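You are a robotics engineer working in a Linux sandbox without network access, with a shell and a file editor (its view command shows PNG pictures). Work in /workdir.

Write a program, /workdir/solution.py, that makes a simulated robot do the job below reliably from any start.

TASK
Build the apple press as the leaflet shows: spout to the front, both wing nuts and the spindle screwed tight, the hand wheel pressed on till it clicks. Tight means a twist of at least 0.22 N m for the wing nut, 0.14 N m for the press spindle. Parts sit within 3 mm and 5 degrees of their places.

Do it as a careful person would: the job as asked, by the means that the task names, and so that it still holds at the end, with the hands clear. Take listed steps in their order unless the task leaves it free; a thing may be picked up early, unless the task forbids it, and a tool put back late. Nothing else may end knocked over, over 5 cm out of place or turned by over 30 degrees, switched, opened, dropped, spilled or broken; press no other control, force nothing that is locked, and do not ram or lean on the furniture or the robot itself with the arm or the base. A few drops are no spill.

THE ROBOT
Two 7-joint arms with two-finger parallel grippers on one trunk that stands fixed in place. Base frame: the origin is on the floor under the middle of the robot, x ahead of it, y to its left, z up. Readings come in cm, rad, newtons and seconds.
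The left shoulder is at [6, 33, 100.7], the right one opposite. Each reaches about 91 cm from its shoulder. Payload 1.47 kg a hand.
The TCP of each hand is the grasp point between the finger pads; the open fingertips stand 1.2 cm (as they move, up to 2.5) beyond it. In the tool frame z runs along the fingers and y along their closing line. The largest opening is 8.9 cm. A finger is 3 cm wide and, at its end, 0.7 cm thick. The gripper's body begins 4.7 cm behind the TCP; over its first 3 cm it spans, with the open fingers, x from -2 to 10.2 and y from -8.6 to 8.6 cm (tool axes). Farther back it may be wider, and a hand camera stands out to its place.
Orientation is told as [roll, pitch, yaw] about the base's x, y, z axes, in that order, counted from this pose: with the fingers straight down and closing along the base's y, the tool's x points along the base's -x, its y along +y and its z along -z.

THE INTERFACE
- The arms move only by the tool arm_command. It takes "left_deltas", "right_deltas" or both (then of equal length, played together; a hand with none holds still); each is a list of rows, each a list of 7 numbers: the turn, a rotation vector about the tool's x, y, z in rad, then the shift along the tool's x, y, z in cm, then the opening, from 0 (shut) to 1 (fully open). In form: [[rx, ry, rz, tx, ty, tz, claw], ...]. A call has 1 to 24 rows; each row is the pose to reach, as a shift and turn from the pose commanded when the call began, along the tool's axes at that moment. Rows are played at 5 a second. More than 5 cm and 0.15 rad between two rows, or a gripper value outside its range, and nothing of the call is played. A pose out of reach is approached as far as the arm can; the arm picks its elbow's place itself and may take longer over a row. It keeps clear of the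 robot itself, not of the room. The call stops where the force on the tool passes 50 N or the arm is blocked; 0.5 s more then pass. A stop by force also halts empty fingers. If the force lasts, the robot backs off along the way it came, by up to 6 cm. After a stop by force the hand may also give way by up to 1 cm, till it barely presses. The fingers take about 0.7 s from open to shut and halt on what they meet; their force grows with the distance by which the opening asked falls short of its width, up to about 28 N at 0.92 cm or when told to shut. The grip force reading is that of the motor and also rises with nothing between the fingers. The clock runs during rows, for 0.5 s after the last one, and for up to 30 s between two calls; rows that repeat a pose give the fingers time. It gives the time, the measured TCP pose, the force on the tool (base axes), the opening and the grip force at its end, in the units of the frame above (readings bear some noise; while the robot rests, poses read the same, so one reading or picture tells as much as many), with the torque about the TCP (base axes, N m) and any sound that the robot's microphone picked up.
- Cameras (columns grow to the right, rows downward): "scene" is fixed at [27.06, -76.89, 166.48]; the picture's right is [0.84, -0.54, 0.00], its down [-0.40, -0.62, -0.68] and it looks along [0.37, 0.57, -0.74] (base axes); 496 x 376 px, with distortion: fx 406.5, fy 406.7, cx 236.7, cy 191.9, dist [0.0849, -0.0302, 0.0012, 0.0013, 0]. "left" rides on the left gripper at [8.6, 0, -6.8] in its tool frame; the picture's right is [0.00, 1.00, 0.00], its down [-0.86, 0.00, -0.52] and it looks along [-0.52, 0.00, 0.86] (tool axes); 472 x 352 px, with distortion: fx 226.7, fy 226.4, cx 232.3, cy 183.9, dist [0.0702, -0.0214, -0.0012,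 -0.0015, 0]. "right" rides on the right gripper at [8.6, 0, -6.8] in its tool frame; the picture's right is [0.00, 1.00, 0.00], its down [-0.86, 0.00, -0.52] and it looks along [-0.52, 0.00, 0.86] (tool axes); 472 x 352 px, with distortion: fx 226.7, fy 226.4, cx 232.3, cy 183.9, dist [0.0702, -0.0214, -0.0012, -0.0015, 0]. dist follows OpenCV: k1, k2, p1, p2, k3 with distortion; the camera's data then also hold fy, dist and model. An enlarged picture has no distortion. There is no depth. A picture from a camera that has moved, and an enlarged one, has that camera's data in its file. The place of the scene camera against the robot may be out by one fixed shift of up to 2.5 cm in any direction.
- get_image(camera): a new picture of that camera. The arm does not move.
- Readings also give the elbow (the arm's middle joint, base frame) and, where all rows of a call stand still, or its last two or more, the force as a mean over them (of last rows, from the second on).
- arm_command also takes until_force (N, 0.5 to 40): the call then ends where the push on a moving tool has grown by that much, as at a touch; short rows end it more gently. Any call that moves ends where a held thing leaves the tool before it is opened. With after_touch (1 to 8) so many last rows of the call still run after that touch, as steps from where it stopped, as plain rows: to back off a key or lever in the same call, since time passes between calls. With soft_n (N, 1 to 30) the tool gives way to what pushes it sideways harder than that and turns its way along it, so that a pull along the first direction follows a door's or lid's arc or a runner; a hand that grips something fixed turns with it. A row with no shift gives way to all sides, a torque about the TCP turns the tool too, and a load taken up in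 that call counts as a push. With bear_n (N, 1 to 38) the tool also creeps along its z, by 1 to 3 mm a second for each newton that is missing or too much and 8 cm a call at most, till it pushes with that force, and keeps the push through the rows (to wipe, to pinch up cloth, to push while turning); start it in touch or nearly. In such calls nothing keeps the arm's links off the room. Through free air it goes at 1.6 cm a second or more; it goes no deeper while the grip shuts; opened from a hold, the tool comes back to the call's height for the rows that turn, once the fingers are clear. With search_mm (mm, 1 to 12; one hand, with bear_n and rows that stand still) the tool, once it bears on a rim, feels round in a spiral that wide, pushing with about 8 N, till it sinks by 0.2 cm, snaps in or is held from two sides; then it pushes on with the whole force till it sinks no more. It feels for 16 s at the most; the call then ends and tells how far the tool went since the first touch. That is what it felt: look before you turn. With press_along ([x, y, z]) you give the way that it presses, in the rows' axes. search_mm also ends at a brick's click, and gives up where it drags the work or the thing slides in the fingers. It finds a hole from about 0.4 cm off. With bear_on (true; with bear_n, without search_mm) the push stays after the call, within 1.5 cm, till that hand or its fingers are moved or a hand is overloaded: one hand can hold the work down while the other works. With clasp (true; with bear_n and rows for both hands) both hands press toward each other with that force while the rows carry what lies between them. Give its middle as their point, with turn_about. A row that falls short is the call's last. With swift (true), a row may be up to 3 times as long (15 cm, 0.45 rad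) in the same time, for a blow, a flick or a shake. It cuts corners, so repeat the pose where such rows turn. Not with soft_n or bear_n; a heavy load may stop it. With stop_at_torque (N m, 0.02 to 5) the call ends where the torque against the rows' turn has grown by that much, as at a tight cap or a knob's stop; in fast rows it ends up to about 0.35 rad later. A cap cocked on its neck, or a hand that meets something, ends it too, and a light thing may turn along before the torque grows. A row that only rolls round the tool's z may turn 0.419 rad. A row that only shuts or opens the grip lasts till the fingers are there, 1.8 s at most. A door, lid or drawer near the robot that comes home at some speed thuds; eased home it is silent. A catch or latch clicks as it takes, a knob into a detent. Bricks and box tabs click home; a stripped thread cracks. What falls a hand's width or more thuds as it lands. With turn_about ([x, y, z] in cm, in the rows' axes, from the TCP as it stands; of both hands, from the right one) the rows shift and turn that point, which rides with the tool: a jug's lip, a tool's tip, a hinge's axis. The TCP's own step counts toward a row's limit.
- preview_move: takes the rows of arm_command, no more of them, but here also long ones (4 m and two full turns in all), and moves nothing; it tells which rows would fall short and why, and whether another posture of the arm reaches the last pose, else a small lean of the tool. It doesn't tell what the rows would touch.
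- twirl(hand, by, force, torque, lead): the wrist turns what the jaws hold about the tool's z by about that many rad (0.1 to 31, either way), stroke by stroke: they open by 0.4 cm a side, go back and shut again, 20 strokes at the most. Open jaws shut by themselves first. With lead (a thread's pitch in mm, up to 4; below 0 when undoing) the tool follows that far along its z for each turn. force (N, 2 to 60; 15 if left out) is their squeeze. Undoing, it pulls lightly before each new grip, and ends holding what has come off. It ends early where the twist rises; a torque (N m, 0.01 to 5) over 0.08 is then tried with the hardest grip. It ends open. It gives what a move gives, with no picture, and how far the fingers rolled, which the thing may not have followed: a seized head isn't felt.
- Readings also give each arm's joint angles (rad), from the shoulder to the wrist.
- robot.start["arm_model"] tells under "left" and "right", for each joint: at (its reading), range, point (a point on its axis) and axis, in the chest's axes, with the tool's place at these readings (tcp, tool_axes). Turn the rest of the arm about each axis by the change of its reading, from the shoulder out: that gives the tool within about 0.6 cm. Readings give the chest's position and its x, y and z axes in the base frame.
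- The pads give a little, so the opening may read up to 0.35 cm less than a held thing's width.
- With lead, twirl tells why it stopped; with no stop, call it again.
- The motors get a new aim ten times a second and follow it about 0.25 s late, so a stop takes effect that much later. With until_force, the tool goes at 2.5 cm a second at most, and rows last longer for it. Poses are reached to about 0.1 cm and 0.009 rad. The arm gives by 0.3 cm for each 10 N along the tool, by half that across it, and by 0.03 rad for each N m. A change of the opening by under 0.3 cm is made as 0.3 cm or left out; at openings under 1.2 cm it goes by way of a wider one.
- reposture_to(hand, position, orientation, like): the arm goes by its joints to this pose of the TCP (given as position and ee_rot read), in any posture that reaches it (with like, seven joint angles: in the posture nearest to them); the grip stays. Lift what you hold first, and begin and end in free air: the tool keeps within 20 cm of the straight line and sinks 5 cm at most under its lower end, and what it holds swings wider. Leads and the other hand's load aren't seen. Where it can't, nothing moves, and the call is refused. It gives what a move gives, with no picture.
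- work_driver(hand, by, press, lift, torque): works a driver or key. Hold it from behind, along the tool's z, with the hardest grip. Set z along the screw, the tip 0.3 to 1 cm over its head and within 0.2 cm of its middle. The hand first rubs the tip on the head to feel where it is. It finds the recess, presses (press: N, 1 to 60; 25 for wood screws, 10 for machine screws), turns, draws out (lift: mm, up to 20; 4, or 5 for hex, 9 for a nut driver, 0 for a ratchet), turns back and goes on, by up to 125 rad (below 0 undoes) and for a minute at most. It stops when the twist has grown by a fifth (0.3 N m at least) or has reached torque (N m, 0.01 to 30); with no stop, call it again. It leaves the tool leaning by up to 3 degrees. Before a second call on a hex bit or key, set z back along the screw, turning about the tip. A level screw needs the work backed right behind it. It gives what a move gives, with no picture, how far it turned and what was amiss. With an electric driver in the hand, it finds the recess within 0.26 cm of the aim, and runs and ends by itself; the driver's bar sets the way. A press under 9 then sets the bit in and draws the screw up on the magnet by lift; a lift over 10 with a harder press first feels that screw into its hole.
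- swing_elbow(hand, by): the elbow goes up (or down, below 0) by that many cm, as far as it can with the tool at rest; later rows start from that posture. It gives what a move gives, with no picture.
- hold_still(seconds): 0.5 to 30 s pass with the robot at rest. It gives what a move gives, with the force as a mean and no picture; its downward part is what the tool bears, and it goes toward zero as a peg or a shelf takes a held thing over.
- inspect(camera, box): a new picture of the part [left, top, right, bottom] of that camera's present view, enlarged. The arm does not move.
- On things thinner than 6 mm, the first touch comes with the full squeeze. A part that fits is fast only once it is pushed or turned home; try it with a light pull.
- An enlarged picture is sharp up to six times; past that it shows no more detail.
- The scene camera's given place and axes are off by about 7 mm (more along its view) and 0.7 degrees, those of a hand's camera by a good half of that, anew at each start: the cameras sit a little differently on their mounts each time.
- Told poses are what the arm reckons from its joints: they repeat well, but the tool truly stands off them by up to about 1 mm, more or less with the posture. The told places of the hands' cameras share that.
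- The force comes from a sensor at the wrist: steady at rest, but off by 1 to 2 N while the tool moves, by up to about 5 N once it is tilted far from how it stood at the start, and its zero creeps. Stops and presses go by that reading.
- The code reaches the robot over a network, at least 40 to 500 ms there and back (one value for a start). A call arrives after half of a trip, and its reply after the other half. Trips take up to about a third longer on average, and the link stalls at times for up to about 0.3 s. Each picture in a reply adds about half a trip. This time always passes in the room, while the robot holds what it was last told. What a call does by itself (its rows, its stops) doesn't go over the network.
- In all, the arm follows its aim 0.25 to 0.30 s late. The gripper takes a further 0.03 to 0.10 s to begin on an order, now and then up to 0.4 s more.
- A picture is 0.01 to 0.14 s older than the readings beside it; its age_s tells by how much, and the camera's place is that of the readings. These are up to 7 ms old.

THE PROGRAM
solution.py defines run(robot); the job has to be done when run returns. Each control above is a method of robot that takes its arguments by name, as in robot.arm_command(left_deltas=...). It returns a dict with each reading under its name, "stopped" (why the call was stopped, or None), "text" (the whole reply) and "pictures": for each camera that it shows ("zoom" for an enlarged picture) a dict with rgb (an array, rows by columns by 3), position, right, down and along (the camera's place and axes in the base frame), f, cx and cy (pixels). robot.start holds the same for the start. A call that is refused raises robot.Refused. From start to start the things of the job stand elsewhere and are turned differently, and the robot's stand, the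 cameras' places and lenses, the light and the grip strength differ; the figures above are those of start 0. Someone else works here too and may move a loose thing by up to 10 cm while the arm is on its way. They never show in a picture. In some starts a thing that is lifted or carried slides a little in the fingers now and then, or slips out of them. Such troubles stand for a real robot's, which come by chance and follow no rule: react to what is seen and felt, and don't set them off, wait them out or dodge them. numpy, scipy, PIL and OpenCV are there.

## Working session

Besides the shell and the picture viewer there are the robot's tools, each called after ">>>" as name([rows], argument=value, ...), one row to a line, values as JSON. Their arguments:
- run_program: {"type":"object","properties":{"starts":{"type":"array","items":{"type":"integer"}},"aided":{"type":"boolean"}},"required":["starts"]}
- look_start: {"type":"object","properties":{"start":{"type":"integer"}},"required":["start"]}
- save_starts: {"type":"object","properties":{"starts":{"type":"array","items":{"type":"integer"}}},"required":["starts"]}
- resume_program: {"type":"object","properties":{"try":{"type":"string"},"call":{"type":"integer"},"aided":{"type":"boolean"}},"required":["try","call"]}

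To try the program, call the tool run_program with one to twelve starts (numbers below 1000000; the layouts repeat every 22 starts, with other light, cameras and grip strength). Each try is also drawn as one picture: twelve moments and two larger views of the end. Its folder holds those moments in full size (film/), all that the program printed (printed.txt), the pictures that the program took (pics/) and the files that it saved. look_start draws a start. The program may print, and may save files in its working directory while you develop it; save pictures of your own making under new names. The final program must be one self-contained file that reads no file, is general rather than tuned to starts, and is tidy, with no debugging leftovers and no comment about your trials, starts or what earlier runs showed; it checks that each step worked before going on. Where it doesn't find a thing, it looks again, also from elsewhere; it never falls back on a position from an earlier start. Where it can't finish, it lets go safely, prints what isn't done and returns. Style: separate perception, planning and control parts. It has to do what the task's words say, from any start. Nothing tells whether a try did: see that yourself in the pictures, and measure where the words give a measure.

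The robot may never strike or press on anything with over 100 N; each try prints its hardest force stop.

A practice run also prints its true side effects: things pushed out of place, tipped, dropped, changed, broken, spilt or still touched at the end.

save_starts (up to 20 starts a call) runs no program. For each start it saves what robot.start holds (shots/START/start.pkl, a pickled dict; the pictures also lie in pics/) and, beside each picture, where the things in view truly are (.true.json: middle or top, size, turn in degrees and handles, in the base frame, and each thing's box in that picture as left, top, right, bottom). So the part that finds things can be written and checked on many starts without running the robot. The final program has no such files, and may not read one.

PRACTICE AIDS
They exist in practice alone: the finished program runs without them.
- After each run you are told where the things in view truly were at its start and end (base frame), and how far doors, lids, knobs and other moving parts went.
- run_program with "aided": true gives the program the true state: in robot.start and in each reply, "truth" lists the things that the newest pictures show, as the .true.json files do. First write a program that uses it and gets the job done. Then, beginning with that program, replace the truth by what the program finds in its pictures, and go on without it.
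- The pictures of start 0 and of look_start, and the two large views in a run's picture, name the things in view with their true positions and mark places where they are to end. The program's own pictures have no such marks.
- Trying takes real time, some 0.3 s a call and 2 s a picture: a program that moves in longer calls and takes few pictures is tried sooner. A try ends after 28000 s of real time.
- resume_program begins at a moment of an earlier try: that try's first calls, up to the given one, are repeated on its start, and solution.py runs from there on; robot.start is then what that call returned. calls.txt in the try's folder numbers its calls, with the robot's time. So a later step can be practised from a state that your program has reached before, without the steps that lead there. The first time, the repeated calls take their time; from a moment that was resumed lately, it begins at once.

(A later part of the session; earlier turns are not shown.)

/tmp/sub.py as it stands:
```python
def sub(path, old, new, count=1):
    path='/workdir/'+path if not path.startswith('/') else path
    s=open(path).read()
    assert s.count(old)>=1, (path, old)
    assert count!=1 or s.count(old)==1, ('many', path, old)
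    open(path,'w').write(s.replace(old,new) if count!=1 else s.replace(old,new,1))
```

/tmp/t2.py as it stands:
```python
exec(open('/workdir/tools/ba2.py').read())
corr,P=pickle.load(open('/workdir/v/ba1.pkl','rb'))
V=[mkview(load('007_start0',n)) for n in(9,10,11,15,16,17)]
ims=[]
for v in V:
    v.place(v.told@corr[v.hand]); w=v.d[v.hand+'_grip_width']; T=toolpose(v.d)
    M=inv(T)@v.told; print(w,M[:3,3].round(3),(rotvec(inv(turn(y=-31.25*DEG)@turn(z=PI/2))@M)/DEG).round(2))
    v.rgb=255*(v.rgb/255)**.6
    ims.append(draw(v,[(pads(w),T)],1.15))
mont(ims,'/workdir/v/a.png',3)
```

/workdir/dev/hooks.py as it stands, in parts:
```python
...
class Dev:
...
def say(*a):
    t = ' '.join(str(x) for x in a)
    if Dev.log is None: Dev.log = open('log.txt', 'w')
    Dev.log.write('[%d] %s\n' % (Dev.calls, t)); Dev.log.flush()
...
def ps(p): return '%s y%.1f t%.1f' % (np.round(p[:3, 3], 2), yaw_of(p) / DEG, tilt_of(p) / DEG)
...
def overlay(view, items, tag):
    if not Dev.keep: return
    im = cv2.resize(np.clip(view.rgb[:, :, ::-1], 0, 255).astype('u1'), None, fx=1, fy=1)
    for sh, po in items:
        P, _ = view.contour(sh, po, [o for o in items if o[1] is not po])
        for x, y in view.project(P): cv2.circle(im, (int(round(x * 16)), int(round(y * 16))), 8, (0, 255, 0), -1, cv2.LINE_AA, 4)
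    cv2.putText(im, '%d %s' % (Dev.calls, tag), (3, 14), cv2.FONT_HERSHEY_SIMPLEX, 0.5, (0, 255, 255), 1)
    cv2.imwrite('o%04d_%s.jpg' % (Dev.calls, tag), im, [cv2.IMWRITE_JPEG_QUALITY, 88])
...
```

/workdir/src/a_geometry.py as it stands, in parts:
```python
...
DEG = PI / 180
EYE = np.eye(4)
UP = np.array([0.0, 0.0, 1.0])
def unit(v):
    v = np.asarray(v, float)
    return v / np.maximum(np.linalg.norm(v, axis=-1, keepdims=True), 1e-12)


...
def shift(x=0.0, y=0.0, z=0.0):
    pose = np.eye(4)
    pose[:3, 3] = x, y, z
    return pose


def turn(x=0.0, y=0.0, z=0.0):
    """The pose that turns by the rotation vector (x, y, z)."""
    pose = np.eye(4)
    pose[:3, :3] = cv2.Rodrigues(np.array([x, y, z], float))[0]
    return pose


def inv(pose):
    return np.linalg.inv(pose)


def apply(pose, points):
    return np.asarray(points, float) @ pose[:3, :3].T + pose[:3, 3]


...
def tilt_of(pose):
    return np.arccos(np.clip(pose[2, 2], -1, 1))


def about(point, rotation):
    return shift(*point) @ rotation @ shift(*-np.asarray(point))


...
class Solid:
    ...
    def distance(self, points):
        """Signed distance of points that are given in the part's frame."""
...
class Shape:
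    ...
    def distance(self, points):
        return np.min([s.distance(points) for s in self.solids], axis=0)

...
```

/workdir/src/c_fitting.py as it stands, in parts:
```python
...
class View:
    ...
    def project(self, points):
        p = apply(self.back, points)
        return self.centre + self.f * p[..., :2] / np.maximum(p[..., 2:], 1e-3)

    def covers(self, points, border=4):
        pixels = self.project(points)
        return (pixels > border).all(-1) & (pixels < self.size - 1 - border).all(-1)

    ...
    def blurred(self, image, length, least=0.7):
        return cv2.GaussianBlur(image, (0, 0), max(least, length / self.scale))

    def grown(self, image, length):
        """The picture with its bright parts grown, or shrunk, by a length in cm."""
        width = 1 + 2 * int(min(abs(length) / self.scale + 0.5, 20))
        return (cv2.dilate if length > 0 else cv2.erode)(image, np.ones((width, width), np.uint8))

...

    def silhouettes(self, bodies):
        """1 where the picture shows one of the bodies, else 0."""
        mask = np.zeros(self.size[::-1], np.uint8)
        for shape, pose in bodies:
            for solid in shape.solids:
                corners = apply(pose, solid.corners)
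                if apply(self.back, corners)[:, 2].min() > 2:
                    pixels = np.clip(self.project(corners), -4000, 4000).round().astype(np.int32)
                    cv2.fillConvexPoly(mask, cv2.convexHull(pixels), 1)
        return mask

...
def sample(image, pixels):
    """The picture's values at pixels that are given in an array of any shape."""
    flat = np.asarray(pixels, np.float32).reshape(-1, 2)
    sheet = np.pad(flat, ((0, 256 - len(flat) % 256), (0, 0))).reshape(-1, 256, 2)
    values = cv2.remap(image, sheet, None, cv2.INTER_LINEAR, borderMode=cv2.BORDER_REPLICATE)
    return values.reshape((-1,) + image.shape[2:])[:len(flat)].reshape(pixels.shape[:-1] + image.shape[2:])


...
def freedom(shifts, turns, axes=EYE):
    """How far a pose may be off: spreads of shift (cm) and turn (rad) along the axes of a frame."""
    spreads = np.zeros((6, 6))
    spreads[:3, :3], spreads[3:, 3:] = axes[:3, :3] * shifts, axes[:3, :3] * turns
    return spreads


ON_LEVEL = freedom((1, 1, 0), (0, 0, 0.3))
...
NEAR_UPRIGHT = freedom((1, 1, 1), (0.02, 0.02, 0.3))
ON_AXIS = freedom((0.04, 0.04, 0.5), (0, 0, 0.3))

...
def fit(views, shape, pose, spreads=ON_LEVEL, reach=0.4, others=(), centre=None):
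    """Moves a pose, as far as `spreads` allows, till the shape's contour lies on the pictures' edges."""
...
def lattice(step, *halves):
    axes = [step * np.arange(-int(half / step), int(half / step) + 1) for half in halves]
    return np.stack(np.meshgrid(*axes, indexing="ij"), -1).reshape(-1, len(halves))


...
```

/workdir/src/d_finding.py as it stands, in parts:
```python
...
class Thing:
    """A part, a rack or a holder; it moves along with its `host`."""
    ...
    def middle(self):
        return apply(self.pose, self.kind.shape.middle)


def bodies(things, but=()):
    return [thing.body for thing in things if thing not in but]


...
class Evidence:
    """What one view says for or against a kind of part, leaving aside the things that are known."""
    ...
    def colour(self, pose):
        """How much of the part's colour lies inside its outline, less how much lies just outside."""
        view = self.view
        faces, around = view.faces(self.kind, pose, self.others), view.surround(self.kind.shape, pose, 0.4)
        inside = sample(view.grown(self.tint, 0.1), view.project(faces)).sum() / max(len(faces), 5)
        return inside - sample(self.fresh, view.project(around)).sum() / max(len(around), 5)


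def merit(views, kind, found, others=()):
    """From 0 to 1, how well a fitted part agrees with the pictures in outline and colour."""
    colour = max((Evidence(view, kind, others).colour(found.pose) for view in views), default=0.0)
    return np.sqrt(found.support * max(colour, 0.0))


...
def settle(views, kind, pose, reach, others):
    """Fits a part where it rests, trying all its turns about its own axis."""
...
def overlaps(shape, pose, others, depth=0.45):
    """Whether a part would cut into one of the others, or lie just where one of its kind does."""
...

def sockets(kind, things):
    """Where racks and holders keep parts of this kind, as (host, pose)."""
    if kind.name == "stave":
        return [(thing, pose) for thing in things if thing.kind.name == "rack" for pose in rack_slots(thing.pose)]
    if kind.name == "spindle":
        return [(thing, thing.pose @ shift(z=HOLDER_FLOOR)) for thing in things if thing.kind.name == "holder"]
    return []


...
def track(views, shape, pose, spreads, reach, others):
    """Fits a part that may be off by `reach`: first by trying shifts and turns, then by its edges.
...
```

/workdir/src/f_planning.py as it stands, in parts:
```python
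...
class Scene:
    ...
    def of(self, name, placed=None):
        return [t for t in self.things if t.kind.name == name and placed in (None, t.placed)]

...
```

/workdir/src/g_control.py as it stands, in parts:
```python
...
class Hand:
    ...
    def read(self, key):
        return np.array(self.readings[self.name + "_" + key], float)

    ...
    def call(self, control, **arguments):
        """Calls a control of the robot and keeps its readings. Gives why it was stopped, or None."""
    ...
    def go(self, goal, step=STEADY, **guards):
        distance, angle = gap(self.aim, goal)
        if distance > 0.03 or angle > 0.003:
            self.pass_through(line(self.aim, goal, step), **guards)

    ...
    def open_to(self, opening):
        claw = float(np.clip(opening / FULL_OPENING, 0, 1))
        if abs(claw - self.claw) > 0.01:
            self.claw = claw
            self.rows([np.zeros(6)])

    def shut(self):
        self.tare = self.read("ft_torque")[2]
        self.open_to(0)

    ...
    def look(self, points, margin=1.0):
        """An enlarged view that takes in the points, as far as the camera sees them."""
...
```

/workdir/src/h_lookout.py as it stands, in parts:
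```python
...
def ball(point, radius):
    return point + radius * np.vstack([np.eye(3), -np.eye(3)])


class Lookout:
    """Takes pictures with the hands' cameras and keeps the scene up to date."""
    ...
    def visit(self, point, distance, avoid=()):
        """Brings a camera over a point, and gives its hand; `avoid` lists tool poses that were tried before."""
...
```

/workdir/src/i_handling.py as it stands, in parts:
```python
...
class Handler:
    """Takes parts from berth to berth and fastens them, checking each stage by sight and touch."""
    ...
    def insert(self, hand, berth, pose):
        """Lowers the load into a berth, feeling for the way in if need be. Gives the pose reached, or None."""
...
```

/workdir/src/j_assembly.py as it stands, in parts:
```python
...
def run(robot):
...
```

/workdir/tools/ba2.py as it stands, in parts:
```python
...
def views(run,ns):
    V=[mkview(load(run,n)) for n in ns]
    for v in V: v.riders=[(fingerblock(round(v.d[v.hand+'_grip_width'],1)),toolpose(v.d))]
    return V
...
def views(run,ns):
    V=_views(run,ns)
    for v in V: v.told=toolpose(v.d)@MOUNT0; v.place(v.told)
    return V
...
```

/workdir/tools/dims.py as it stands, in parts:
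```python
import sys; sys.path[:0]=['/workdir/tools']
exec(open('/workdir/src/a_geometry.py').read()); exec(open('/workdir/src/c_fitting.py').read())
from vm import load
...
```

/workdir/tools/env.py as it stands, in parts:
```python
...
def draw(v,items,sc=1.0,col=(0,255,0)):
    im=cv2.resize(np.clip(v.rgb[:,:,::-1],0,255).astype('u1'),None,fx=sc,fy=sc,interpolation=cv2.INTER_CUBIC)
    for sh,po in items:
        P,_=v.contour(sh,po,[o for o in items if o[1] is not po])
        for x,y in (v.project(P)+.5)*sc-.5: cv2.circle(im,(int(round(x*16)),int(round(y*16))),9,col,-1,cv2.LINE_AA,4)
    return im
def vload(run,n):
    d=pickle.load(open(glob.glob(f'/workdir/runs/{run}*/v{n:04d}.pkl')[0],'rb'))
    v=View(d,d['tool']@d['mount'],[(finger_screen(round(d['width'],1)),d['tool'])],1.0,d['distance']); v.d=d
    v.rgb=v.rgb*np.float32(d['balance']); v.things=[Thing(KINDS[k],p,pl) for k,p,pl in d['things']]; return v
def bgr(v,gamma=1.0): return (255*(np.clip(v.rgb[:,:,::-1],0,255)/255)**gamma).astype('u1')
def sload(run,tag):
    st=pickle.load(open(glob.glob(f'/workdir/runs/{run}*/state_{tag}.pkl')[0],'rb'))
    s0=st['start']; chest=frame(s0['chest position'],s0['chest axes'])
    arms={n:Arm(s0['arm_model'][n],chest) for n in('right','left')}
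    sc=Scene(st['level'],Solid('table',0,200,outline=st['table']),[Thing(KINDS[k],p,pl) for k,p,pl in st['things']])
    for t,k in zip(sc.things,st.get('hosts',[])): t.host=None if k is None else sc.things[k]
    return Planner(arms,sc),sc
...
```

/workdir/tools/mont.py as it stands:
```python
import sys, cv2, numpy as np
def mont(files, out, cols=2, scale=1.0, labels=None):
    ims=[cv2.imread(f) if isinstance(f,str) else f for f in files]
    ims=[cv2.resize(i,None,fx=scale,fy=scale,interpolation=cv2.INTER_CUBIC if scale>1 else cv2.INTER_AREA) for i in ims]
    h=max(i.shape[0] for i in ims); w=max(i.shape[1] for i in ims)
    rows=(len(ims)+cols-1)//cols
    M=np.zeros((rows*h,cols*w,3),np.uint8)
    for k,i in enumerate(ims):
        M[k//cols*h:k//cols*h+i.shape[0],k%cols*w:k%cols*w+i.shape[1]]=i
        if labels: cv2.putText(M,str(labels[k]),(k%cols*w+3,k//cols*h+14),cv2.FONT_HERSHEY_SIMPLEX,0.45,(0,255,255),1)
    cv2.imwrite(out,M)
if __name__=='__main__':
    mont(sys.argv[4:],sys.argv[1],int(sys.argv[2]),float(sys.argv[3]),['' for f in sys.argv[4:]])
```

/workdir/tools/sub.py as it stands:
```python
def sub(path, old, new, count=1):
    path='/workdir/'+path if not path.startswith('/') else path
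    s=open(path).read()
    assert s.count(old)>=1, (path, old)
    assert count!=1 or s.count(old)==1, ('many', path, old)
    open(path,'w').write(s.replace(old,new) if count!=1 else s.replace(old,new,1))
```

```bash
cd /workdir && python3 - <<'E'
import sys; sys.path.insert(0,'tools')
from sub import sub
sub('src/c_fitting.py','''    def silhouettes(self, bodies):
        """1 where the picture shows one of the bodies, else 0."""
        mask = np.zeros(self.size[::-1], np.uint8)
        for shape, pose in bodies:
            for solid in shape.solids:
                corners = apply(pose, solid.corners)
                if apply(self.back, corners)[:, 2].min() > 2:
''','''    def silhouettes(self, bodies, colour=None):
        """1 where the picture shows one of the bodies, or a piece of them that has a given colour, else 0."""
        mask = np.zeros(self.size[::-1], np.uint8)
        for shape, pose in bodies:
            for solid in shape.solids:
                corners = apply(pose, solid.corners)
                if colour in (None, solid.colour) and apply(self.back, corners)[:, 2].min() > 2:
''')
sub('src/c_fitting.py','''ON_AXIS = freedom(''','''ANY_WAY = freedom((1, 1, 1), (0.3, 0.3, 0.3))
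ON_AXIS = freedom(''')
sub('src/d_finding.py','''def sockets(kind, things):''','''def colour_votes(view, kind, ground, others):
    """Per pixel, from -1 to 1, how much its colour speaks for an unknown part of a kind that lies over the ground."""
    explained = view.grown(view.silhouettes(others, kind.colour) | view.silhouettes(view.riders), 0.25)
    inside = cv2.fillConvexPoly(np.zeros_like(explained), cv2.convexHull(view.project(ground).astype(np.int32)), 1)
    tint, doubt = view.tint(kind.colour), 1 - 0.5 * view.silhouettes(others)
    return np.float32(inside * (1 - explained) * (tint - (1 - tint) * doubt))


def evolve(views, votes, kind, middles, level, random):
    """The pose in which a part covers the most votes, bred from random poses about some of the given middles."""
    shape, count = kind.shape, 1500
    skin = random.permutation(shape.skin[shape.colours == kind.colour])[:90]
    attitudes, middles = Rotation.random(count, rng=random), random.choice(middles, count)
    for spread_ in np.geomspace(0.4, 0.03, 10):
        matrices = attitudes.as_matrix().swapaxes(1, 2)
        points, normals = (skin[:, :3] - shape.middle) @ matrices + middles[:, None], skin[:, 3:] @ matrices
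        scores = -np.maximum(level - points[..., 2].min(1), 0)
        for view, image in zip(views, votes):
            facing = np.maximum((unit(view.eye - points) * normals).sum(2), 0)
            scores += (facing * sample(view.blurred(image, 0.3 * spread_ * shape.extent), view.project(points))).mean(1)
        best = np.argsort(-scores)[:count // 15]
        pose = about(middles[best[0]], turn(*attitudes[best[0]].as_rotvec())) @ shift(*middles[best[0]] - shape.middle)
        parents = np.repeat(best, 15)
        attitudes = Rotation.from_rotvec(random.normal(0, spread_, (count, 3))) * attitudes[parents]
        middles = middles[parents] + random.normal(0, 0.5 * spread_ * shape.extent, (count, 3))
    return pose


def search_askew(views, kind, point, radius, table, level, others):
    """A part that has come to rest anyhow near a point, as (merit, pose), from views taken from several sides."""
    shape, random, foot = kind.shape, np.random.default_rng(0), np.array([*point[:2], level])
    ground = lattice(1.0, radius + 12, radius + 12, 0) + foot
    votes = [colour_votes(view, kind, ground[table.distance(ground) < 0], others) for view in views]
    cells = lattice(0.5, radius, radius, 9) + foot + 9 * UP
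    shares = sum(sample(view.blurred(np.maximum(image, 0), 0.3 * shape.extent), view.project(cells)) * view.covers(cells)
                 for view, image in zip(views, votes))
    found = [(0.0, EYE)]
    for count in (30, 30, 100, 100, 300, 300, 1000, 1000):
        pose = evolve(views, votes, kind, cells[np.argsort(-shares)[:count]], level, random)
        pose = settle(views, kind, fit(views, shape, pose, ANY_WAY, 0.4, others).pose, 0.15, others).pose
        fitted = fit(views, shape, pose, ANY_WAY, 0.12, others)
        points = apply(fitted.pose, shape.points)
        gaps = [points[:, 2].min() - level] + [other.distance(apply(inv(at), points)).min() for other, at in others]
        if abs(min(gaps)) < 0.45 and not overlaps(shape, fitted.pose, others):
            found.append((merit(views, kind, fitted, others), fitted.pose))
    return max(found, key=lambda entry: entry[0])


def sockets(kind, things):''')
E
cat > dev/t10.py <<'E'
DROPS = {'stave': [(0.6, 0.9, 5.0), (-1.2, 0.2, 6.5), (0.3, -0.7, 4.0), (1.5, 0.6, 7.0)]}
_take = Handler.take
def take(self, thing, move):
    hand = _take(self, thing, move)
    if DROPS.get(thing.kind.name):
        hand.go(shift(z=DROPS[thing.kind.name][0][2]) @ hand.aim); hand.go(shift(*DROPS[thing.kind.name].pop(0)[:2]) @ hand.aim)
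        say('DROP', ps(thing.pose))
        hand.open_to(hand.span + 1.2); hand.call('hold_still', seconds=1.5); hand.shut()
    return hand
Handler.take = take
_reloc = Lookout.relocate
def relocate(self, thing):
    point = np.array([*thing.middle[:2], self.scene.level + 2]); tried = []; views = []
    others = bodies(self.scene.things, [thing])
    for _ in range(3):
        hand = self.visit(point, 32, avoid=tried); tried.append(hand.pose)
        views.append(hand.look(ball(point, 9 + thing.kind.shape.extent))); say('ASKEW VIEW', point)
    t0 = time.process_time()
    value, pose = search_askew(views, thing.kind, point, 10, self.scene.table, self.scene.level, others)
    say('askew', '%.2f' % value, ps(pose), apply(pose, thing.kind.shape.middle), 'cpu %.1f' % (time.process_time() - t0), [(t['centre'], t['yaw'], t.get('tilt')) for t in Dev.truth if thing.kind.name in t['name'] and t.get('tilt')])
    for k, v in enumerate(views): overlay(v, [(thing.kind.shape, pose)] + others, 'askew%d' % k)
    if value > 0.5:
        self.scene.things.remove(thing); self.scene.things.append(Thing(thing.kind, pose)); return
    _reloc(self, thing)
Lookout.relocate = relocate
MAX_TROUBLES = 14
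E
cat > /tmp/res10.sh <<'E'
#!/bin/bash
cd /workdir; cat dev/t2.py dev/t10.py > dev/_main.py; ./res.sh $1 $2 $3 dev/_main.py; python3 -c "import solution"
E
chmod +x /tmp/res10.sh; cp /tmp/res10.sh res10.sh; ./res10.sh 041_start31 basket_disc stave_8; grep -n "def about" -A3 src/a_geometry.py;  grep -n "^def spread" -A3 src/a_geometry.py
```

```text
2890 solution.py
68:def about(point, rotation):
69-    return shift(*point) @ rotation @ shift(*-np.asarray(point))
70-
71-
83:def spread(a, b, spacing):
84-    """Evenly spaced points between a and b, without the ends."""
85-    a, b = np.asarray(a, float), np.asarray(b, float)
86-    count = max(1, int(round(np.linalg.norm(b - a) / spacing)))resume 041_start31 call 271
```

```bash
cd /workdir && python3 - <<'E'
import sys; sys.path.insert(0,'tools')
from sub import sub
sub('src/d_finding.py','Rotation.random(count, rng=random)','Rotation.from_quat(random.normal(size=(count, 4)))')
E
cat > /tmp/c.py <<'E'
exec(open('/workdir/tools/env.py').read())
# smoke test on ordinary views: find a rack stave as if it were unknown
fs=sorted(glob.glob('/workdir/runs/041_start45/v03*.pkl')); ns=[int(f[-8:-4]) for f in fs]; print(ns[:12])
pl,sc=sload('041_start45','stave_3')
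views=[vload('041_start45',n) for n in (313,316,318)if n in ns]
t=[t for t in sc.of('stave') if abs(t.pose[1,3]-10.02)<.1][0]
t0=time.time(); v,p=search_askew(views,t.kind,t.middle,10,sc.table,sc.level,bodies(sc.things,[t])); print(len(views),v,apply(p,t.kind.shape.middle),tilt_of(p)/DEG,t.middle,time.time()-t0)
E
python3 /tmp/c.py && ./res10.sh 041_start31 basket_disc stave_8
```

```text
[304, 309, 314, 316, 318, 323, 327, 328, 333, 337, 342, 346]
2 0.8042696812402598 [52.887 15.724 79.415] 85.71225889751653 [53.693 10.019 78.373] 3.0640692710876465
2890 solution.pyresume 041_start31 call 271
```

```bash
cd /workdir && cat >> /tmp/c.py <<'E'
cv2.imwrite('/workdir/tmp/x.png',np.hstack([draw(w,[(t.kind.shape,p)]) for w in views]))
E
python3 /tmp/c.py
```

```text
[304, 309, 314, 316, 318, 323, 327, 328, 333, 337, 342, 346]
2 0.8042696812402598 [52.887 15.724 79.415] 85.71225889751653 [53.693 10.019 78.373] 3.057556629180908
```

View /workdir/tmp/x.png

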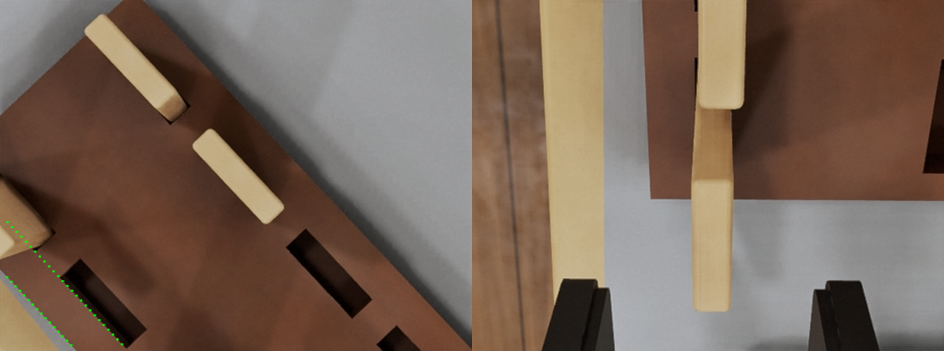

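```bash
cd /workdir && python3 - <<'E'
import sys; sys.path.insert(0,'tools')
from sub import sub
sub('src/d_finding.py','''        if abs(min(gaps)) < 0.45 and not overlaps(shape, fitted.pose, others):
''','''        if abs(min(gaps)) < 0.45 and sum(view.covers(points).all() for view in views) > 1:
''')
E
./res10.sh 041_start31 basket_disc stave_8
```

```text
2890 solution.py
resume 041_start31 call 271
```

>>> resume_program(try="041_start31", call=271, aided=true)

```text
start 31: the program ran to its end; ended at 2141 s after 534 calls; force stops 0; side effects: press stave on the floor; press stave on the floor; press stave on the floor; picture: runs/044_start31/film.png
truly, at the start (base frame, cm): apple press base middle [74.2, -10.1, 82.9], turned -90.0 degrees; juice pan middle [76.7, 13.5, 75.2], turned -91.0 degrees; basket disc middle [82.8, -35.1, 75.6], turned -85.0 degrees; basket stave middle [55.4, 26.6, 78.3], turned -100.0 degrees; basket stave middle [54.6, 22.1, 78.3], turned -100.0 degrees; basket stave middle [53.8, 17.5, 78.3], turned -100.0 degrees; basket stave middle [53.0, 13.0, 78.3], turned -100.0 degrees; basket stave middle [61.7, 25.5, 78.3], turned -100.0 degrees; basket stave middle [60.9, 20.9, 78.3], turned -100.0 degrees; basket stave middle [60.1, 16.4, 78.3], turned -100.0 degrees; basket stave middle [59.3, 11.9, 78.3], turned -100.0 degrees; basket hoop middle [79.9, -54.4, 74.8], turned -55.0 degrees; pressing plate middle [74.5, 30.1, 77.1], turned -86.0 degrees; cross beam middle [52.6, -7.4, 75.6], turned -89.0 degrees; brass spacer middle [64.6, -28.3, 76.0], turned -168.0 degrees; brass spacer middle [59.8, -21.0, 76.0], turned 141.0 degrees
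truly, at the end (base frame, cm): apple press base middle [64.0, -10.1, 82.9], turned -78.0 degrees; juice pan middle [62.5, -10.5, 76.5], turned -77.0 degrees; basket disc middle [64.1, -10.2, 77.3], turned -79.0 degrees; basket stave middle [5.1, 27.1, 1.6], turned 40.0 degrees; basket stave middle [66.8, 1.8, 0.4], turned -34.0 degrees; basket stave middle [58.4, -1.9, 76.9], turned 26.0 degrees; basket stave middle [-6.5, 25.6, 0.4], turned -121.0 degrees; basket stave middle [65.0, -15.1, 80.0], turned 11.0 degrees; basket stave middle [59.9, 21.1, 78.4], turned -102.0 degrees; basket stave middle [59.2, 16.5, 78.3], turned -103.0 degrees; basket stave middle [56.3, 15.2, 76.2], turned -159.0 degrees; basket hoop middle [79.9, -54.4, 74.8], turned -55.0 degrees; pressing plate middle [74.5, 30.1, 77.1], turned -86.0 degrees; cross beam middle [64.0, 40.0, 75.6], turned 0.0 degrees; brass spacer middle [64.6, -28.3, 76.0], turned -168.0 degrees; brass spacer middle [54.0, -60.0, 76.0], turned 95.0 degrees
stave 1: the stave slipped
stave 1: the stave is not where it was
stave 1: the stave slipped
stave 1: the stave is not where it was
stave 1: the stave could not be gripped
stave 1: the stave is not where it was
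stave 1: the stave is not where it was
stave 1: the stave slipped
stave 1: the stave slipped
stave 2: the stave is not where it was
stave 2: the stave is not where it was
stave 2: the stave is not where it was
stave 3: the stave is not where it was
stave 3: the stave is not where it was
undone ['stave 3'] cpu 256
```

```bash
cd /workdir; grep "DROP\|askew \|TROUBLE\|routable\|study\|NOT SEEN\|thud" runs/044_start31/log.txt | tr -s ' ' | sed 's/\[ /[/g; s/ \]/]/g' | cut -c1-250 | head -70
```

```text
[271] routable stave c1.1 right w0.8 t22>22 [59.36 11.93 74.69] y-101.3 t0.0 -> [63.09 -5.33 76.38] y-167.4 t0.0 disc
[281] DROP [59.92 12.75 82.36] y-100.1 t0.0
[284] TROUBLE Lost('the stave slipped') ['shut:1970', 'open_to:1966', 'rows:1892', 'call:1886']
[297] askew 0.00 [0. 0. 0.] y0.0 t0.0 [0. 0. 3.75] cpu 3.6 [([53.2, 17.7, 78.3], -100.0, 12), ([57.3, 15.4, 76.2], -152.0, 90)]
[308] study stave False [50.34 10.54 75.69] y45.3 t90.0
[314] study stave True [59.37 11.99 74.69] y79.6 t0.0
[314] routable stave c1.1 right w0.8 t22>22 [59.37 11.99 74.69] y-100.4 t0.0 -> [63.09 -5.33 76.38] y-167.4 t0.0 disc
[316] sight NOT SEEN stave
[316] TROUBLE Lost('the stave is not where it was') ['take:2866', 'take:2339', 'grip:2331', 'reach_for:2313']
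[320] routable stave c1.1 right w0.8 t23>22 [53.02 12.93 74.69] y-100.7 t0.0 -> [63.09 -5.33 76.38] y-167.4 t0.0 disc
[329] DROP [51.86 13.19 83.88] y-99.8 t0.2
[330] arm_command {} -> heard: thud
[331] hold_still {'seconds': 1.5} -> heard: thud
[332] TROUBLE Lost('the stave slipped') ['shut:1970', 'open_to:1966', 'rows:1892', 'call:1886']
[348] askew 0.00 [0. 0. 0.] y0.0 t0.0 [0. 0. 3.75] cpu 4.0 [([53.2, 17.7, 78.3], -100.0, 12), ([-6.5, 25.6, 0.4], -121.0, 90), ([57.3, 15.4, 76.2], -152.0, 90)]
[352] study stave True [53.11 13.06 74.69] y79.4 t0.0
[352] routable stave c1.1 right w0.8 t22>22 [53.11 13.06 74.69] y-100.6 t0.0 -> [63.09 -5.33 76.38] y-167.4 t0.0 disc
[358] sight NOT SEEN stave
[358] TROUBLE Lost('the stave is not where it was') ['take:2866', 'take:2339', 'grip:2331', 'reach_for:2313']
[362] routable stave c1.2 left w0.8 t22>22 [59.36 11.96 74.69] y-100.6 t0.0 -> [63.09 -5.33 76.38] y-167.4 t0.0 disc
[372] TROUBLE Lost('the stave could not be gripped') ['take:2866', 'take:2339', 'grip:2335', 'back_off:2328']
[376] routable stave c1.2 left w0.8 t22>22 [52.99 13.25 74.69] y-99.9 t0.0 -> [63.09 -5.33 76.38] y-167.4 t0.0 disc
[378] sight NOT SEEN stave
[378] TROUBLE Lost('the stave is not where it was') ['take:2866', 'take:2339', 'grip:2331', 'reach_for:2313']
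[382] routable stave c1.2 left w0.8 t22>22 [61.77 25.51 74.69] y80.0 t0.0 -> [63.09 -5.33 76.38] y-167.4 t0.0 disc
[388] sight NOT SEEN stave
[388] TROUBLE Lost('the stave is not where it was') ['take:2866', 'take:2339', 'grip:2331', 'reach_for:2313']
[392] routable stave c1.2 left w0.8 t22>22 [55.25 26.66 74.69] y79.9 t0.0 -> [63.09 -5.33 76.38] y-167.4 t0.0 disc
[401] DROP [55.57 25.93 81.41] y80.4 t0.1
[402] arm_command {} -> heard: thud
[404] TROUBLE Lost('the stave slipped') ['shut:1970', 'open_to:1966', 'rows:1892', 'call:1886']
[418] askew 0.00 [0. 0. 0.] y0.0 t0.0 [0. 0. 3.75] cpu 4.0 [([5.1, 27.1, 1.6], 40.0, 90), ([53.1, 17.7, 78.3], -100.0, 12), ([-6.5, 25.6, 0.4], -121.0, 90), ([61.0, 25.7, 78.3], -100.0, 12), ([57.3, 15.5, 76.2], -152.0, 90)]
[427] study stave False [49.25 39.95 74.49] y-0.1 t90.0
[436] study stave False [49.3 20.57 74.49] y-0.2 t90.0
[476] study stave False [55.32 26.69 74.69] y79.2 t0.0
[481] study stave False [49.16 -25.4 74.49] y0.1 t90.0
[499] study stave False [49.24 35.39 74.49] y-0.0 t90.0
[510] study stave False [50.41 20.46 75.69] y45.1 t90.0
[546] study stave True [76.36 53.55 75.69] y135.0 t90.0
[546] routable stave c1.3 left w0.8 t22>22 [54.5 22.14 74.69] y79.9 t0.0 -> [63.09 -5.33 76.38] y-167.4 t0.0 disc
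[558] DROP [56.01 22.65 84.35] y80.4 t0.1
[561] TROUBLE Lost('the stave slipped') ['shut:1970', 'open_to:1966', 'rows:1892', 'call:1886']
[576] askew 0.00 [0. 0. 0.] y0.0 t0.0 [0. 0. 3.75] cpu 4.0 [([5.1, 27.1, 1.6], 40.0, 90), ([53.1, 17.7, 78.3], -100.0, 12), ([-6.5, 25.6, 0.4], -121.0, 90), ([61.0, 25.7, 78.3], -100.0, 12), ([57.3, 15.5, 76.2], -152.0, 90)]
[620] study stave False [49.15 -25.68 74.49] y-0.3 t90.0
[629] study stave False [50.12 -29.58 75.69] y-135.2 t90.0
[634] study stave False [49.22 -1.3 74.49] y178.6 t90.0
[648] study stave False [50.41 20.1 75.69] y45.0 t90.0
[695] study stave False [54.64 21.73 74.69] y75.0 t0.0
[697] study stave True [68.67 54.8 74.49] y90.0 t90.0
[697] routable stave c1.3 left w0.8 t22>22 [53.72 17.63 74.69] y79.8 t0.0 -> [63.09 -5.33 76.38] y-167.4 t0.0 disc
[702] arm_command {} -> heard: thud
[703] arm_command {} -> heard: thud
[723] routable stave c0.8 right w0.8 t22>22 [59.4 12.19 74.69] y-100.4 t0.0 -> [65.09 -14.96 76.33] y-168.9 t0.0 disc
[732] sight NOT SEEN stave
[732] TROUBLE Lost('the stave is not where it was') ['take:2866', 'take:2339', 'grip:2331', 'reach_for:2313']
[736] routable stave c0.8 right w0.8 t22>22 [52.25 13.49 74.69] y-102.3 t0.0 -> [65.09 -14.96 76.33] y-168.9 t0.0 disc
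[738] sight NOT SEEN stave
[738] TROUBLE Lost('the stave is not where it was') ['take:2866', 'take:2339', 'grip:2331', 'reach_for:2313']
[742] routable stave c1.0 left w0.8 t22>22 [58.36 12.07 74.69] y77.4 t0.0 -> [65.09 -14.96 76.33] y11.1 t0.0 disc
[751] sight NOT SEEN stave
[751] TROUBLE Lost('the stave is not where it was') ['take:2866', 'take:2339', 'grip:2331', 'reach_for:2313']
[755] routable stave c1.0 left w0.8 t22>22 [61.17 25.36 74.69] y77.7 t0.0 -> [65.09 -14.96 76.33] y-168.9 t0.0 disc
[777] routable stave c1.2 right w0.8 t0>0 [52.11 13.55 74.69] y-102.2 t0.0 -> [66.86 -6.13 76.3] y146.1 t0.0 disc
[788] sight NOT SEEN stave
[788] TROUBLE Lost('the stave is not where it was') ['take:2866', 'take:2339', 'grip:2331', 'reach_for:2313']
[792] routable stave c1.2 right w0.8 t0>0 [58.43 12.06 74.69] y78.1 t0.0 -> [66.86 -6.13 76.3] y-33.9 t0.0 disc
[794] sight NOT SEEN stave
[794] TROUBLE Lost('the stave is not where it was') ['take:2866', 'take:2339', 'grip:2331', 'reach_for:2313']
[798] routable stave c1.3 left w0.8 t8>8 [58.37 12.07 74.69] y-102.3 t0.0 -> [66.86 -6.13 76.3] y-33.9 t0.0 disc
[805] sight NOT SEEN stave
```

```bash
cd /workdir && grep "ASKEW VIEW" runs/044_start31/log.txt | cut -c1-40 | tr '\n' ' '; ls runs/044_start31/v03[01]*.pkl; cat > /tmp/c.py <<'E'
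exec(open('/workdir/tools/env.py').read())
ims=[]
for n in (289,293,297,314,316,320):
    try: v=vload('044',n)
    except Exception as e: print(n,'none'); continue
    ims.append(np.vstack([bgr(v),cv2.cvtColor((v.tint('wood')*255).astype('u1'),cv2.COLOR_GRAY2BGR)[::2].repeat(1,0)]))
while len(ims)<6: ims.append(ims[0]*0)
cv2.imwrite('/workdir/tmp/x.png',np.vstack([np.hstack(ims[:3]),np.hstack(ims[3:6])]))
E
python3 /tmp/c.py
```

```text
[290] ASKEW VIEW [59.923 12.745 76.091] [295] ASKEW VIEW [59.923 12.745 76.091] [297] ASKEW VIEW [59.923 12.745 76.091] [337] ASKEW VIEW [51.859 13.184 76.091] [340] ASKEW VIEW [51.859 13.184 76.091] [348] ASKEW VIEW [51.859 13.184 76.091] [409] ASKEW VIEW [55.564 25.947 76.091] [414] ASKEW VIEW [55.564 25.947 76.091] [418] ASKEW VIEW [55.564 25.947 76.091] [566] ASKEW VIEW [56.012 22.657 76.091] [572] ASKEW VIEW [56.012 22.657 76.091] [576] ASKEW VIEW [56.012 22.657 76.091] runs/044_start31/v0301.pkl
runs/044_start31/v0308.pkl
runs/044_start31/v0312.pkl
runs/044_start31/v0314.pkl
runs/044_start31/v0316.pkl
runs/044_start31/v0318.pkl
289 none
293 none
```

```bash
cd /workdir && cat > /tmp/c.py <<'E'
exec(open('/workdir/tools/env.py').read())
ims=[]
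for n in (290,295,297,314,318,320):
    v=vload('044',n)
    t=cv2.cvtColor((v.tint('wood')*255).astype('u1'),cv2.COLOR_GRAY2BGR); im=bgr(v); s=cv2.resize(t,None,fx=0.35,fy=0.35); im[-s.shape[0]:,:s.shape[1]]=s
    ims.append(im)
cv2.imwrite('/workdir/tmp/x.png',np.vstack([np.hstack(ims[:3]),np.hstack(ims[3:6])]))
E
python3 /tmp/c.py
```

```text
(no output)
```

View /workdir/tmp/x.png

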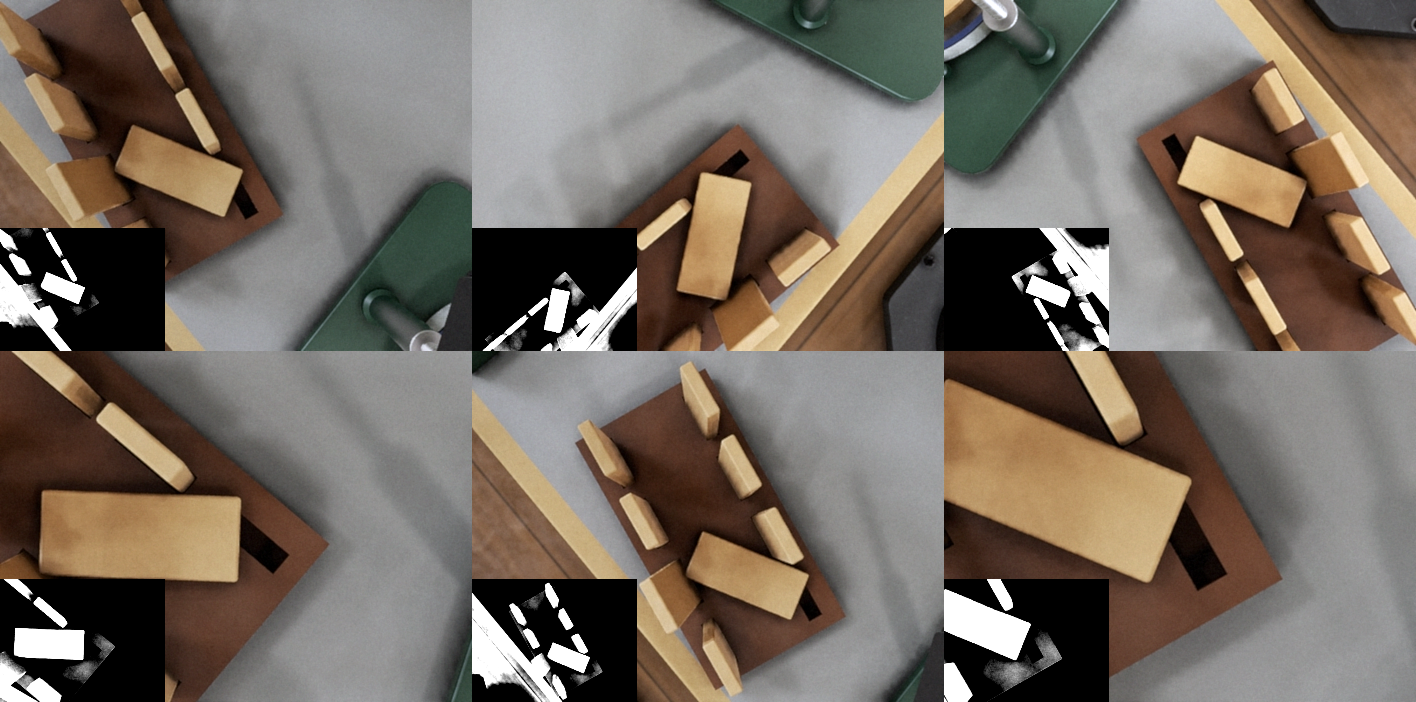

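```bash
cd /workdir && cat > /tmp/c.py <<'E'
exec(open('/workdir/tools/env.py').read())
pl,sc=sload('041_start31','basket_disc')
views=[vload('044',n) for n in (290,295,297)]
things=views[0].things; t=[t for t in things if t.kind.name=='stave' and t.pose[2,3]>80][0]; others=bodies(things,[t]); kind=t.kind
point=np.array([59.9,12.7,76.1]); level=sc.level; foot=np.array([*point[:2],level]); radius=10; shape=kind.shape
ground = lattice(1.0, radius + 12, radius + 12, 0) + foot
votes = [colour_votes(view, kind, ground[sc.table.distance(ground) < 0], others) for view in views]
cells = lattice(0.5, radius, radius, 9) + foot + 9 * UP
shares = sum(sample(view.blurred(np.maximum(image, 0), 0.3 * shape.extent), view.project(cells)) * view.covers(cells) for view, image in zip(views, votes))
print(cells[np.argsort(-shares)[:3]])
random=np.random.default_rng(0)
for count in (30,100,300,1000):
    pose = evolve(views, votes, kind, cells[np.argsort(-shares)[:count]], level, random); print(apply(pose,shape.middle),pose[2,:3])
    f=fit(views, shape, pose, ANY_WAY, 0.4, others); print('   ',apply(f.pose,shape.middle),f.pose[2,:3],f.support)
    pose = settle(views, kind, f.pose, 0.15, others).pose
    fitted = fit(views, shape, pose, ANY_WAY, 0.12, others)
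    points = apply(fitted.pose, shape.points)
    gaps = [points[:, 2].min() - level] + [other.distance(apply(inv(at), points)).min() for other, at in others]
    print('   ',np.sort(gaps)[:3],[view.covers(points).all() for view in views],merit(views,kind,fitted,others))
cv2.imwrite('/workdir/tmp/x.png',np.vstack([np.hstack([draw(w,[(shape,fitted.pose)]) for w in views]),np.hstack([cv2.cvtColor((127*(1+v)).astype('u1'),cv2.COLOR_GRAY2BGR) for v in votes])]))
for n in (312,314,318,320):
    v=vload('044',n); th=[x for x in v.things if not (x.kind.name=='stave' and abs(x.pose[0,3]-59.4)<.4 and abs(x.pose[1,3]-12)<.4)]
    for host,pose in sockets(kind,th):
        if abs(pose[0,3]-59.4)<.4 and abs(pose[1,3]-12)<.4:
            f=settle([v],kind,pose,0.3,bodies(th)); print(n,f.support,f.count,Evidence(v,kind,bodies(th)).colour(f.pose),merit([v],kind,f,bodies(th)))
E
python3 /tmp/c.py
```

```text
[[57.4   15.2   77.591]
 [57.4   15.2   78.091]
 [57.4   15.2   77.091]]
[57.342 15.541 74.877] [-0.229 -0.973  0.039]
    [57.342 15.541 74.877] [-0.229 -0.973  0.039] 0.0
    [-0.899 -0.255 -0.091] [np.True_, np.True_, np.True_] 0.0
[57.312 15.377 75.084] [ 0.333 -0.939 -0.081]
    [57.312 15.377 75.084] [ 0.333 -0.939 -0.081] 0.0
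    [-0.891 -0.187  0.035] [np.True_, np.True_, np.True_] 0.0
[57.153 15.369 75.359] [-0.368  0.929  0.041]
    [57.208 15.393 75.356] [-0.37   0.928  0.04 ] 0.3874846345600738
    [-0.9   -0.172  0.185] [np.True_, np.True_, np.True_] 0.6121816023792305
[57.19  15.408 75.248] [0.293 0.956 0.007]
    [57.258 15.439 75.454] [ 0.298  0.954 -0.035] 0.5202512803643129
    [-0.898 -0.208  0.25 ] [np.True_, np.True_, np.True_] 0.7201894082907537
312 0.4872897417365396 48.0 0.5222721 0.5044777909789088
314 0.5120697210999383 48.0 0.47378325 0.49255462545471257
318 0.3401209948548567 90.0 0.21846904 0.27259109808567
320 0.5109239795582123 48.0 0.49730214 0.5040670499512979
```

```bash
cd /workdir && cat > /tmp/m.py <<'E'
import sys,re
exec(open('/workdir/tools/env.py').read())
res=collections.defaultdict(list)
for d in sorted(sum((glob.glob('/workdir/runs/%s*'%a) for a in sys.argv[1:]),[])):
    L=open(d+'/log.txt').read().split('\n'); run=os.path.basename(d)
    for i,l in enumerate(L):
        m=re.match(r'\[(\d+)\] refit (\w+) sup ([\d.]+)',l)
        if not m: continue
        n,name=int(m[1]),m[2]
        nxt=next((x for x in L[i+1:i+6] if re.match(r'\[\d+\] (lower|compare|travel|grasp|sight|TROUBLE|routable|fit_part|SNAP|refit)',x)),'')
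        if 'lower' in nxt or 'compare' in nxt or not os.path.exists(d+'/v%04d.pkl'%n): continue
        v=vload(run,n); c=[t for t in v.things if t.kind.name==name]
        t=min(c,key=lambda t:np.linalg.norm(v.project(t.middle)-v.size/2)); others=bodies(v.things,[t])
        f=track([v],t.kind.shape,t.pose,ON_AXIS if (name in('nut','spindle') and t.pose[2,3]>85) else ON_LEVEL,0.6,others)
        res[name].append((round(float(max(merit([v],t.kind,f,others),f.support-0.22)),2),run[-7:],n,'NOT' if 'NOT SEEN' in nxt else ''))
for k,r in res.items():
    r.sort(); print(k,len(r),'median',r[len(r)//2][0],[x for x in r[:5]])
E
(timeout 560 python3 /tmp/m.py 041 037 > /tmp/m1.txt 2>&1 &); timeout 560 python3 /tmp/m.py 040; sleep 45; cat /tmp/m1.txt
```

```text
beam 28 median 0.85 [(0.53, 'start30', 461, ''), (0.71, 'start25', 120, ''), (0.76, 'start30', 100, ''), (0.78, 'start26', 114, ''), (0.79, 'start25', 511, '')]
base 37 median 0.77 [(0.64, 'start27', 150, ''), (0.66, 'start27', 159, ''), (0.69, 'start25', 152, ''), (0.69, 'start26', 183, ''), (0.69, 'start27', 131, '')]
pan 18 median 0.87 [(0.55, 'start29', 403, ''), (0.61, 'start26', 471, ''), (0.65, 'start26', 206, ''), (0.72, 'start26', 230, ''), (0.79, 'start25', 724, '')]
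disc 17 median 0.91 [(0.62, 'start26', 446, ''), (0.82, 'start26', 255, ''), (0.89, 'start27', 194, ''), (0.9, 'start27', 211, ''), (0.91, 'start25', 205, '')]
stave 97 median 0.96 [(0.82, 'start25', 322, ''), (0.83, 'start29', 305, ''), (0.84, 'start30', 287, ''), (0.84, 'start30', 326, ''), (0.84, 'start32', 347, '')]
hoop 18 median 0.9 [(0.81, 'start26', 483, ''), (0.83, 'start27', 405, ''), (0.83, 'start32', 437, ''), (0.84, 'start32', 423, ''), (0.87, 'start27', 426, '')]
plate 13 median 0.78 [(0.41, 'start30', 391, 'NOT'), (0.5, 'start30', 393, ''), (0.58, 'start27', 458, ''), (0.65, 'start26', 521, ''), (0.69, 'start25', 460, '')]
spacer 24 median 0.96 [(0.91, 'start30', 423, ''), (0.93, 'start29', 487, ''), (0.93, 'start32', 503, ''), (0.94, 'start27', 484, ''), (0.94, 'start29', 472, '')]
nut 104 median 0.78 [(0.56, 'start30', 540, ''), (0.62, 'start25', 555, ''), (0.64, 'start25', 568, ''), (0.64, 'start32', 592, ''), (0.65, 'start27', 564, '')]
spindle 48 median 0.78 [(0.57, 'start30', 606, ''), (0.6, 'start26', 684, ''), (0.69, 'start25', 664, ''), (0.71, 'start30', 648, ''), (0.71, 'start32', 687, '')]
wheel 13 median 0.83 [(0.81, 'start32', 733, ''), (0.82, 'start26', 730, ''), (0.83, 'start25', 710, ''), (0.83, 'start27', 738, ''), (0.83, 'start29', 663, '')]
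beam 31 median 0.83 [(0.09, 'start45', 107, 'NOT'), (0.75, 'start23', 112, ''), (0.75, 'start23', 477, ''), (0.75, 'start28', 118, ''), (0.75, 'start31', 111, '')]
nut 144 median 0.79 [(0.59, 'start24', 560, ''), (0.59, 'start33', 575, ''), (0.6, 'start24', 527, ''), (0.61, 'start31', 605, ''), (0.62, 'start33', 562, '')]
base 40 median 0.73 [(0.64, 'start24', 129, ''), (0.64, 'start31', 212, ''), (0.65, 'start28', 121, ''), (0.67, 'start31', 172, ''), (0.68, 'start23', 140, '')]
pan 30 median 0.86 [(0.65, 'start31', 442, ''), (0.74, 'start33', 406, ''), (0.74, 'start47', 703, ''), (0.75, 'start28', 168, ''), (0.75, 'start47', 722, '')]
disc 19 median 0.9 [(0.83, 'start33', 218, ''), (0.88, 'start31', 241, ''), (0.89, 'start23', 172, ''), (0.89, 'start23', 187, ''), (0.89, 'start28', 192, '')]
stave 125 median 0.97 [(0.81, 'start31', 431, ''), (0.82, 'start47', 321, ''), (0.84, 'start33', 396, ''), (0.88, 'start24', 302, ''), (0.88, 'start45', 352, '')]
hoop 24 median 0.93 [(0.84, 'start28', 402, ''), (0.86, 'start33', 418, ''), (0.87, 'start22', 446, ''), (0.88, 'start24', 386, ''), (0.88, 'start47', 409, '')]
plate 14 median 0.87 [(0.53, 'start31', 496, ''), (0.57, 'start23', 430, ''), (0.58, 'start22', 476, ''), (0.59, 'start24', 438, ''), (0.61, 'start28', 442, '')]
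spacer 30 median 0.97 [(0.9, 'start23', 458, ''), (0.92, 'start28', 448, ''), (0.93, 'start22', 504, ''), (0.94, 'start28', 472, ''), (0.94, 'start31', 503, '')]
spindle 72 median 0.78 [(0.5, 'start33', 672, 'NOT'), (0.63, 'start33', 677, 'NOT'), (0.63, 'start33', 679, ''), (0.64, 'start28', 634, ''), (0.66, 'start31', 664, '')]
wheel 14 median 0.84 [(0.79, 'start23', 680, ''), (0.81, 'start31', 731, ''), (0.82, 'start23', 665, ''), (0.82, 'start28', 711, ''), (0.83, 'start22', 726, '')]
```

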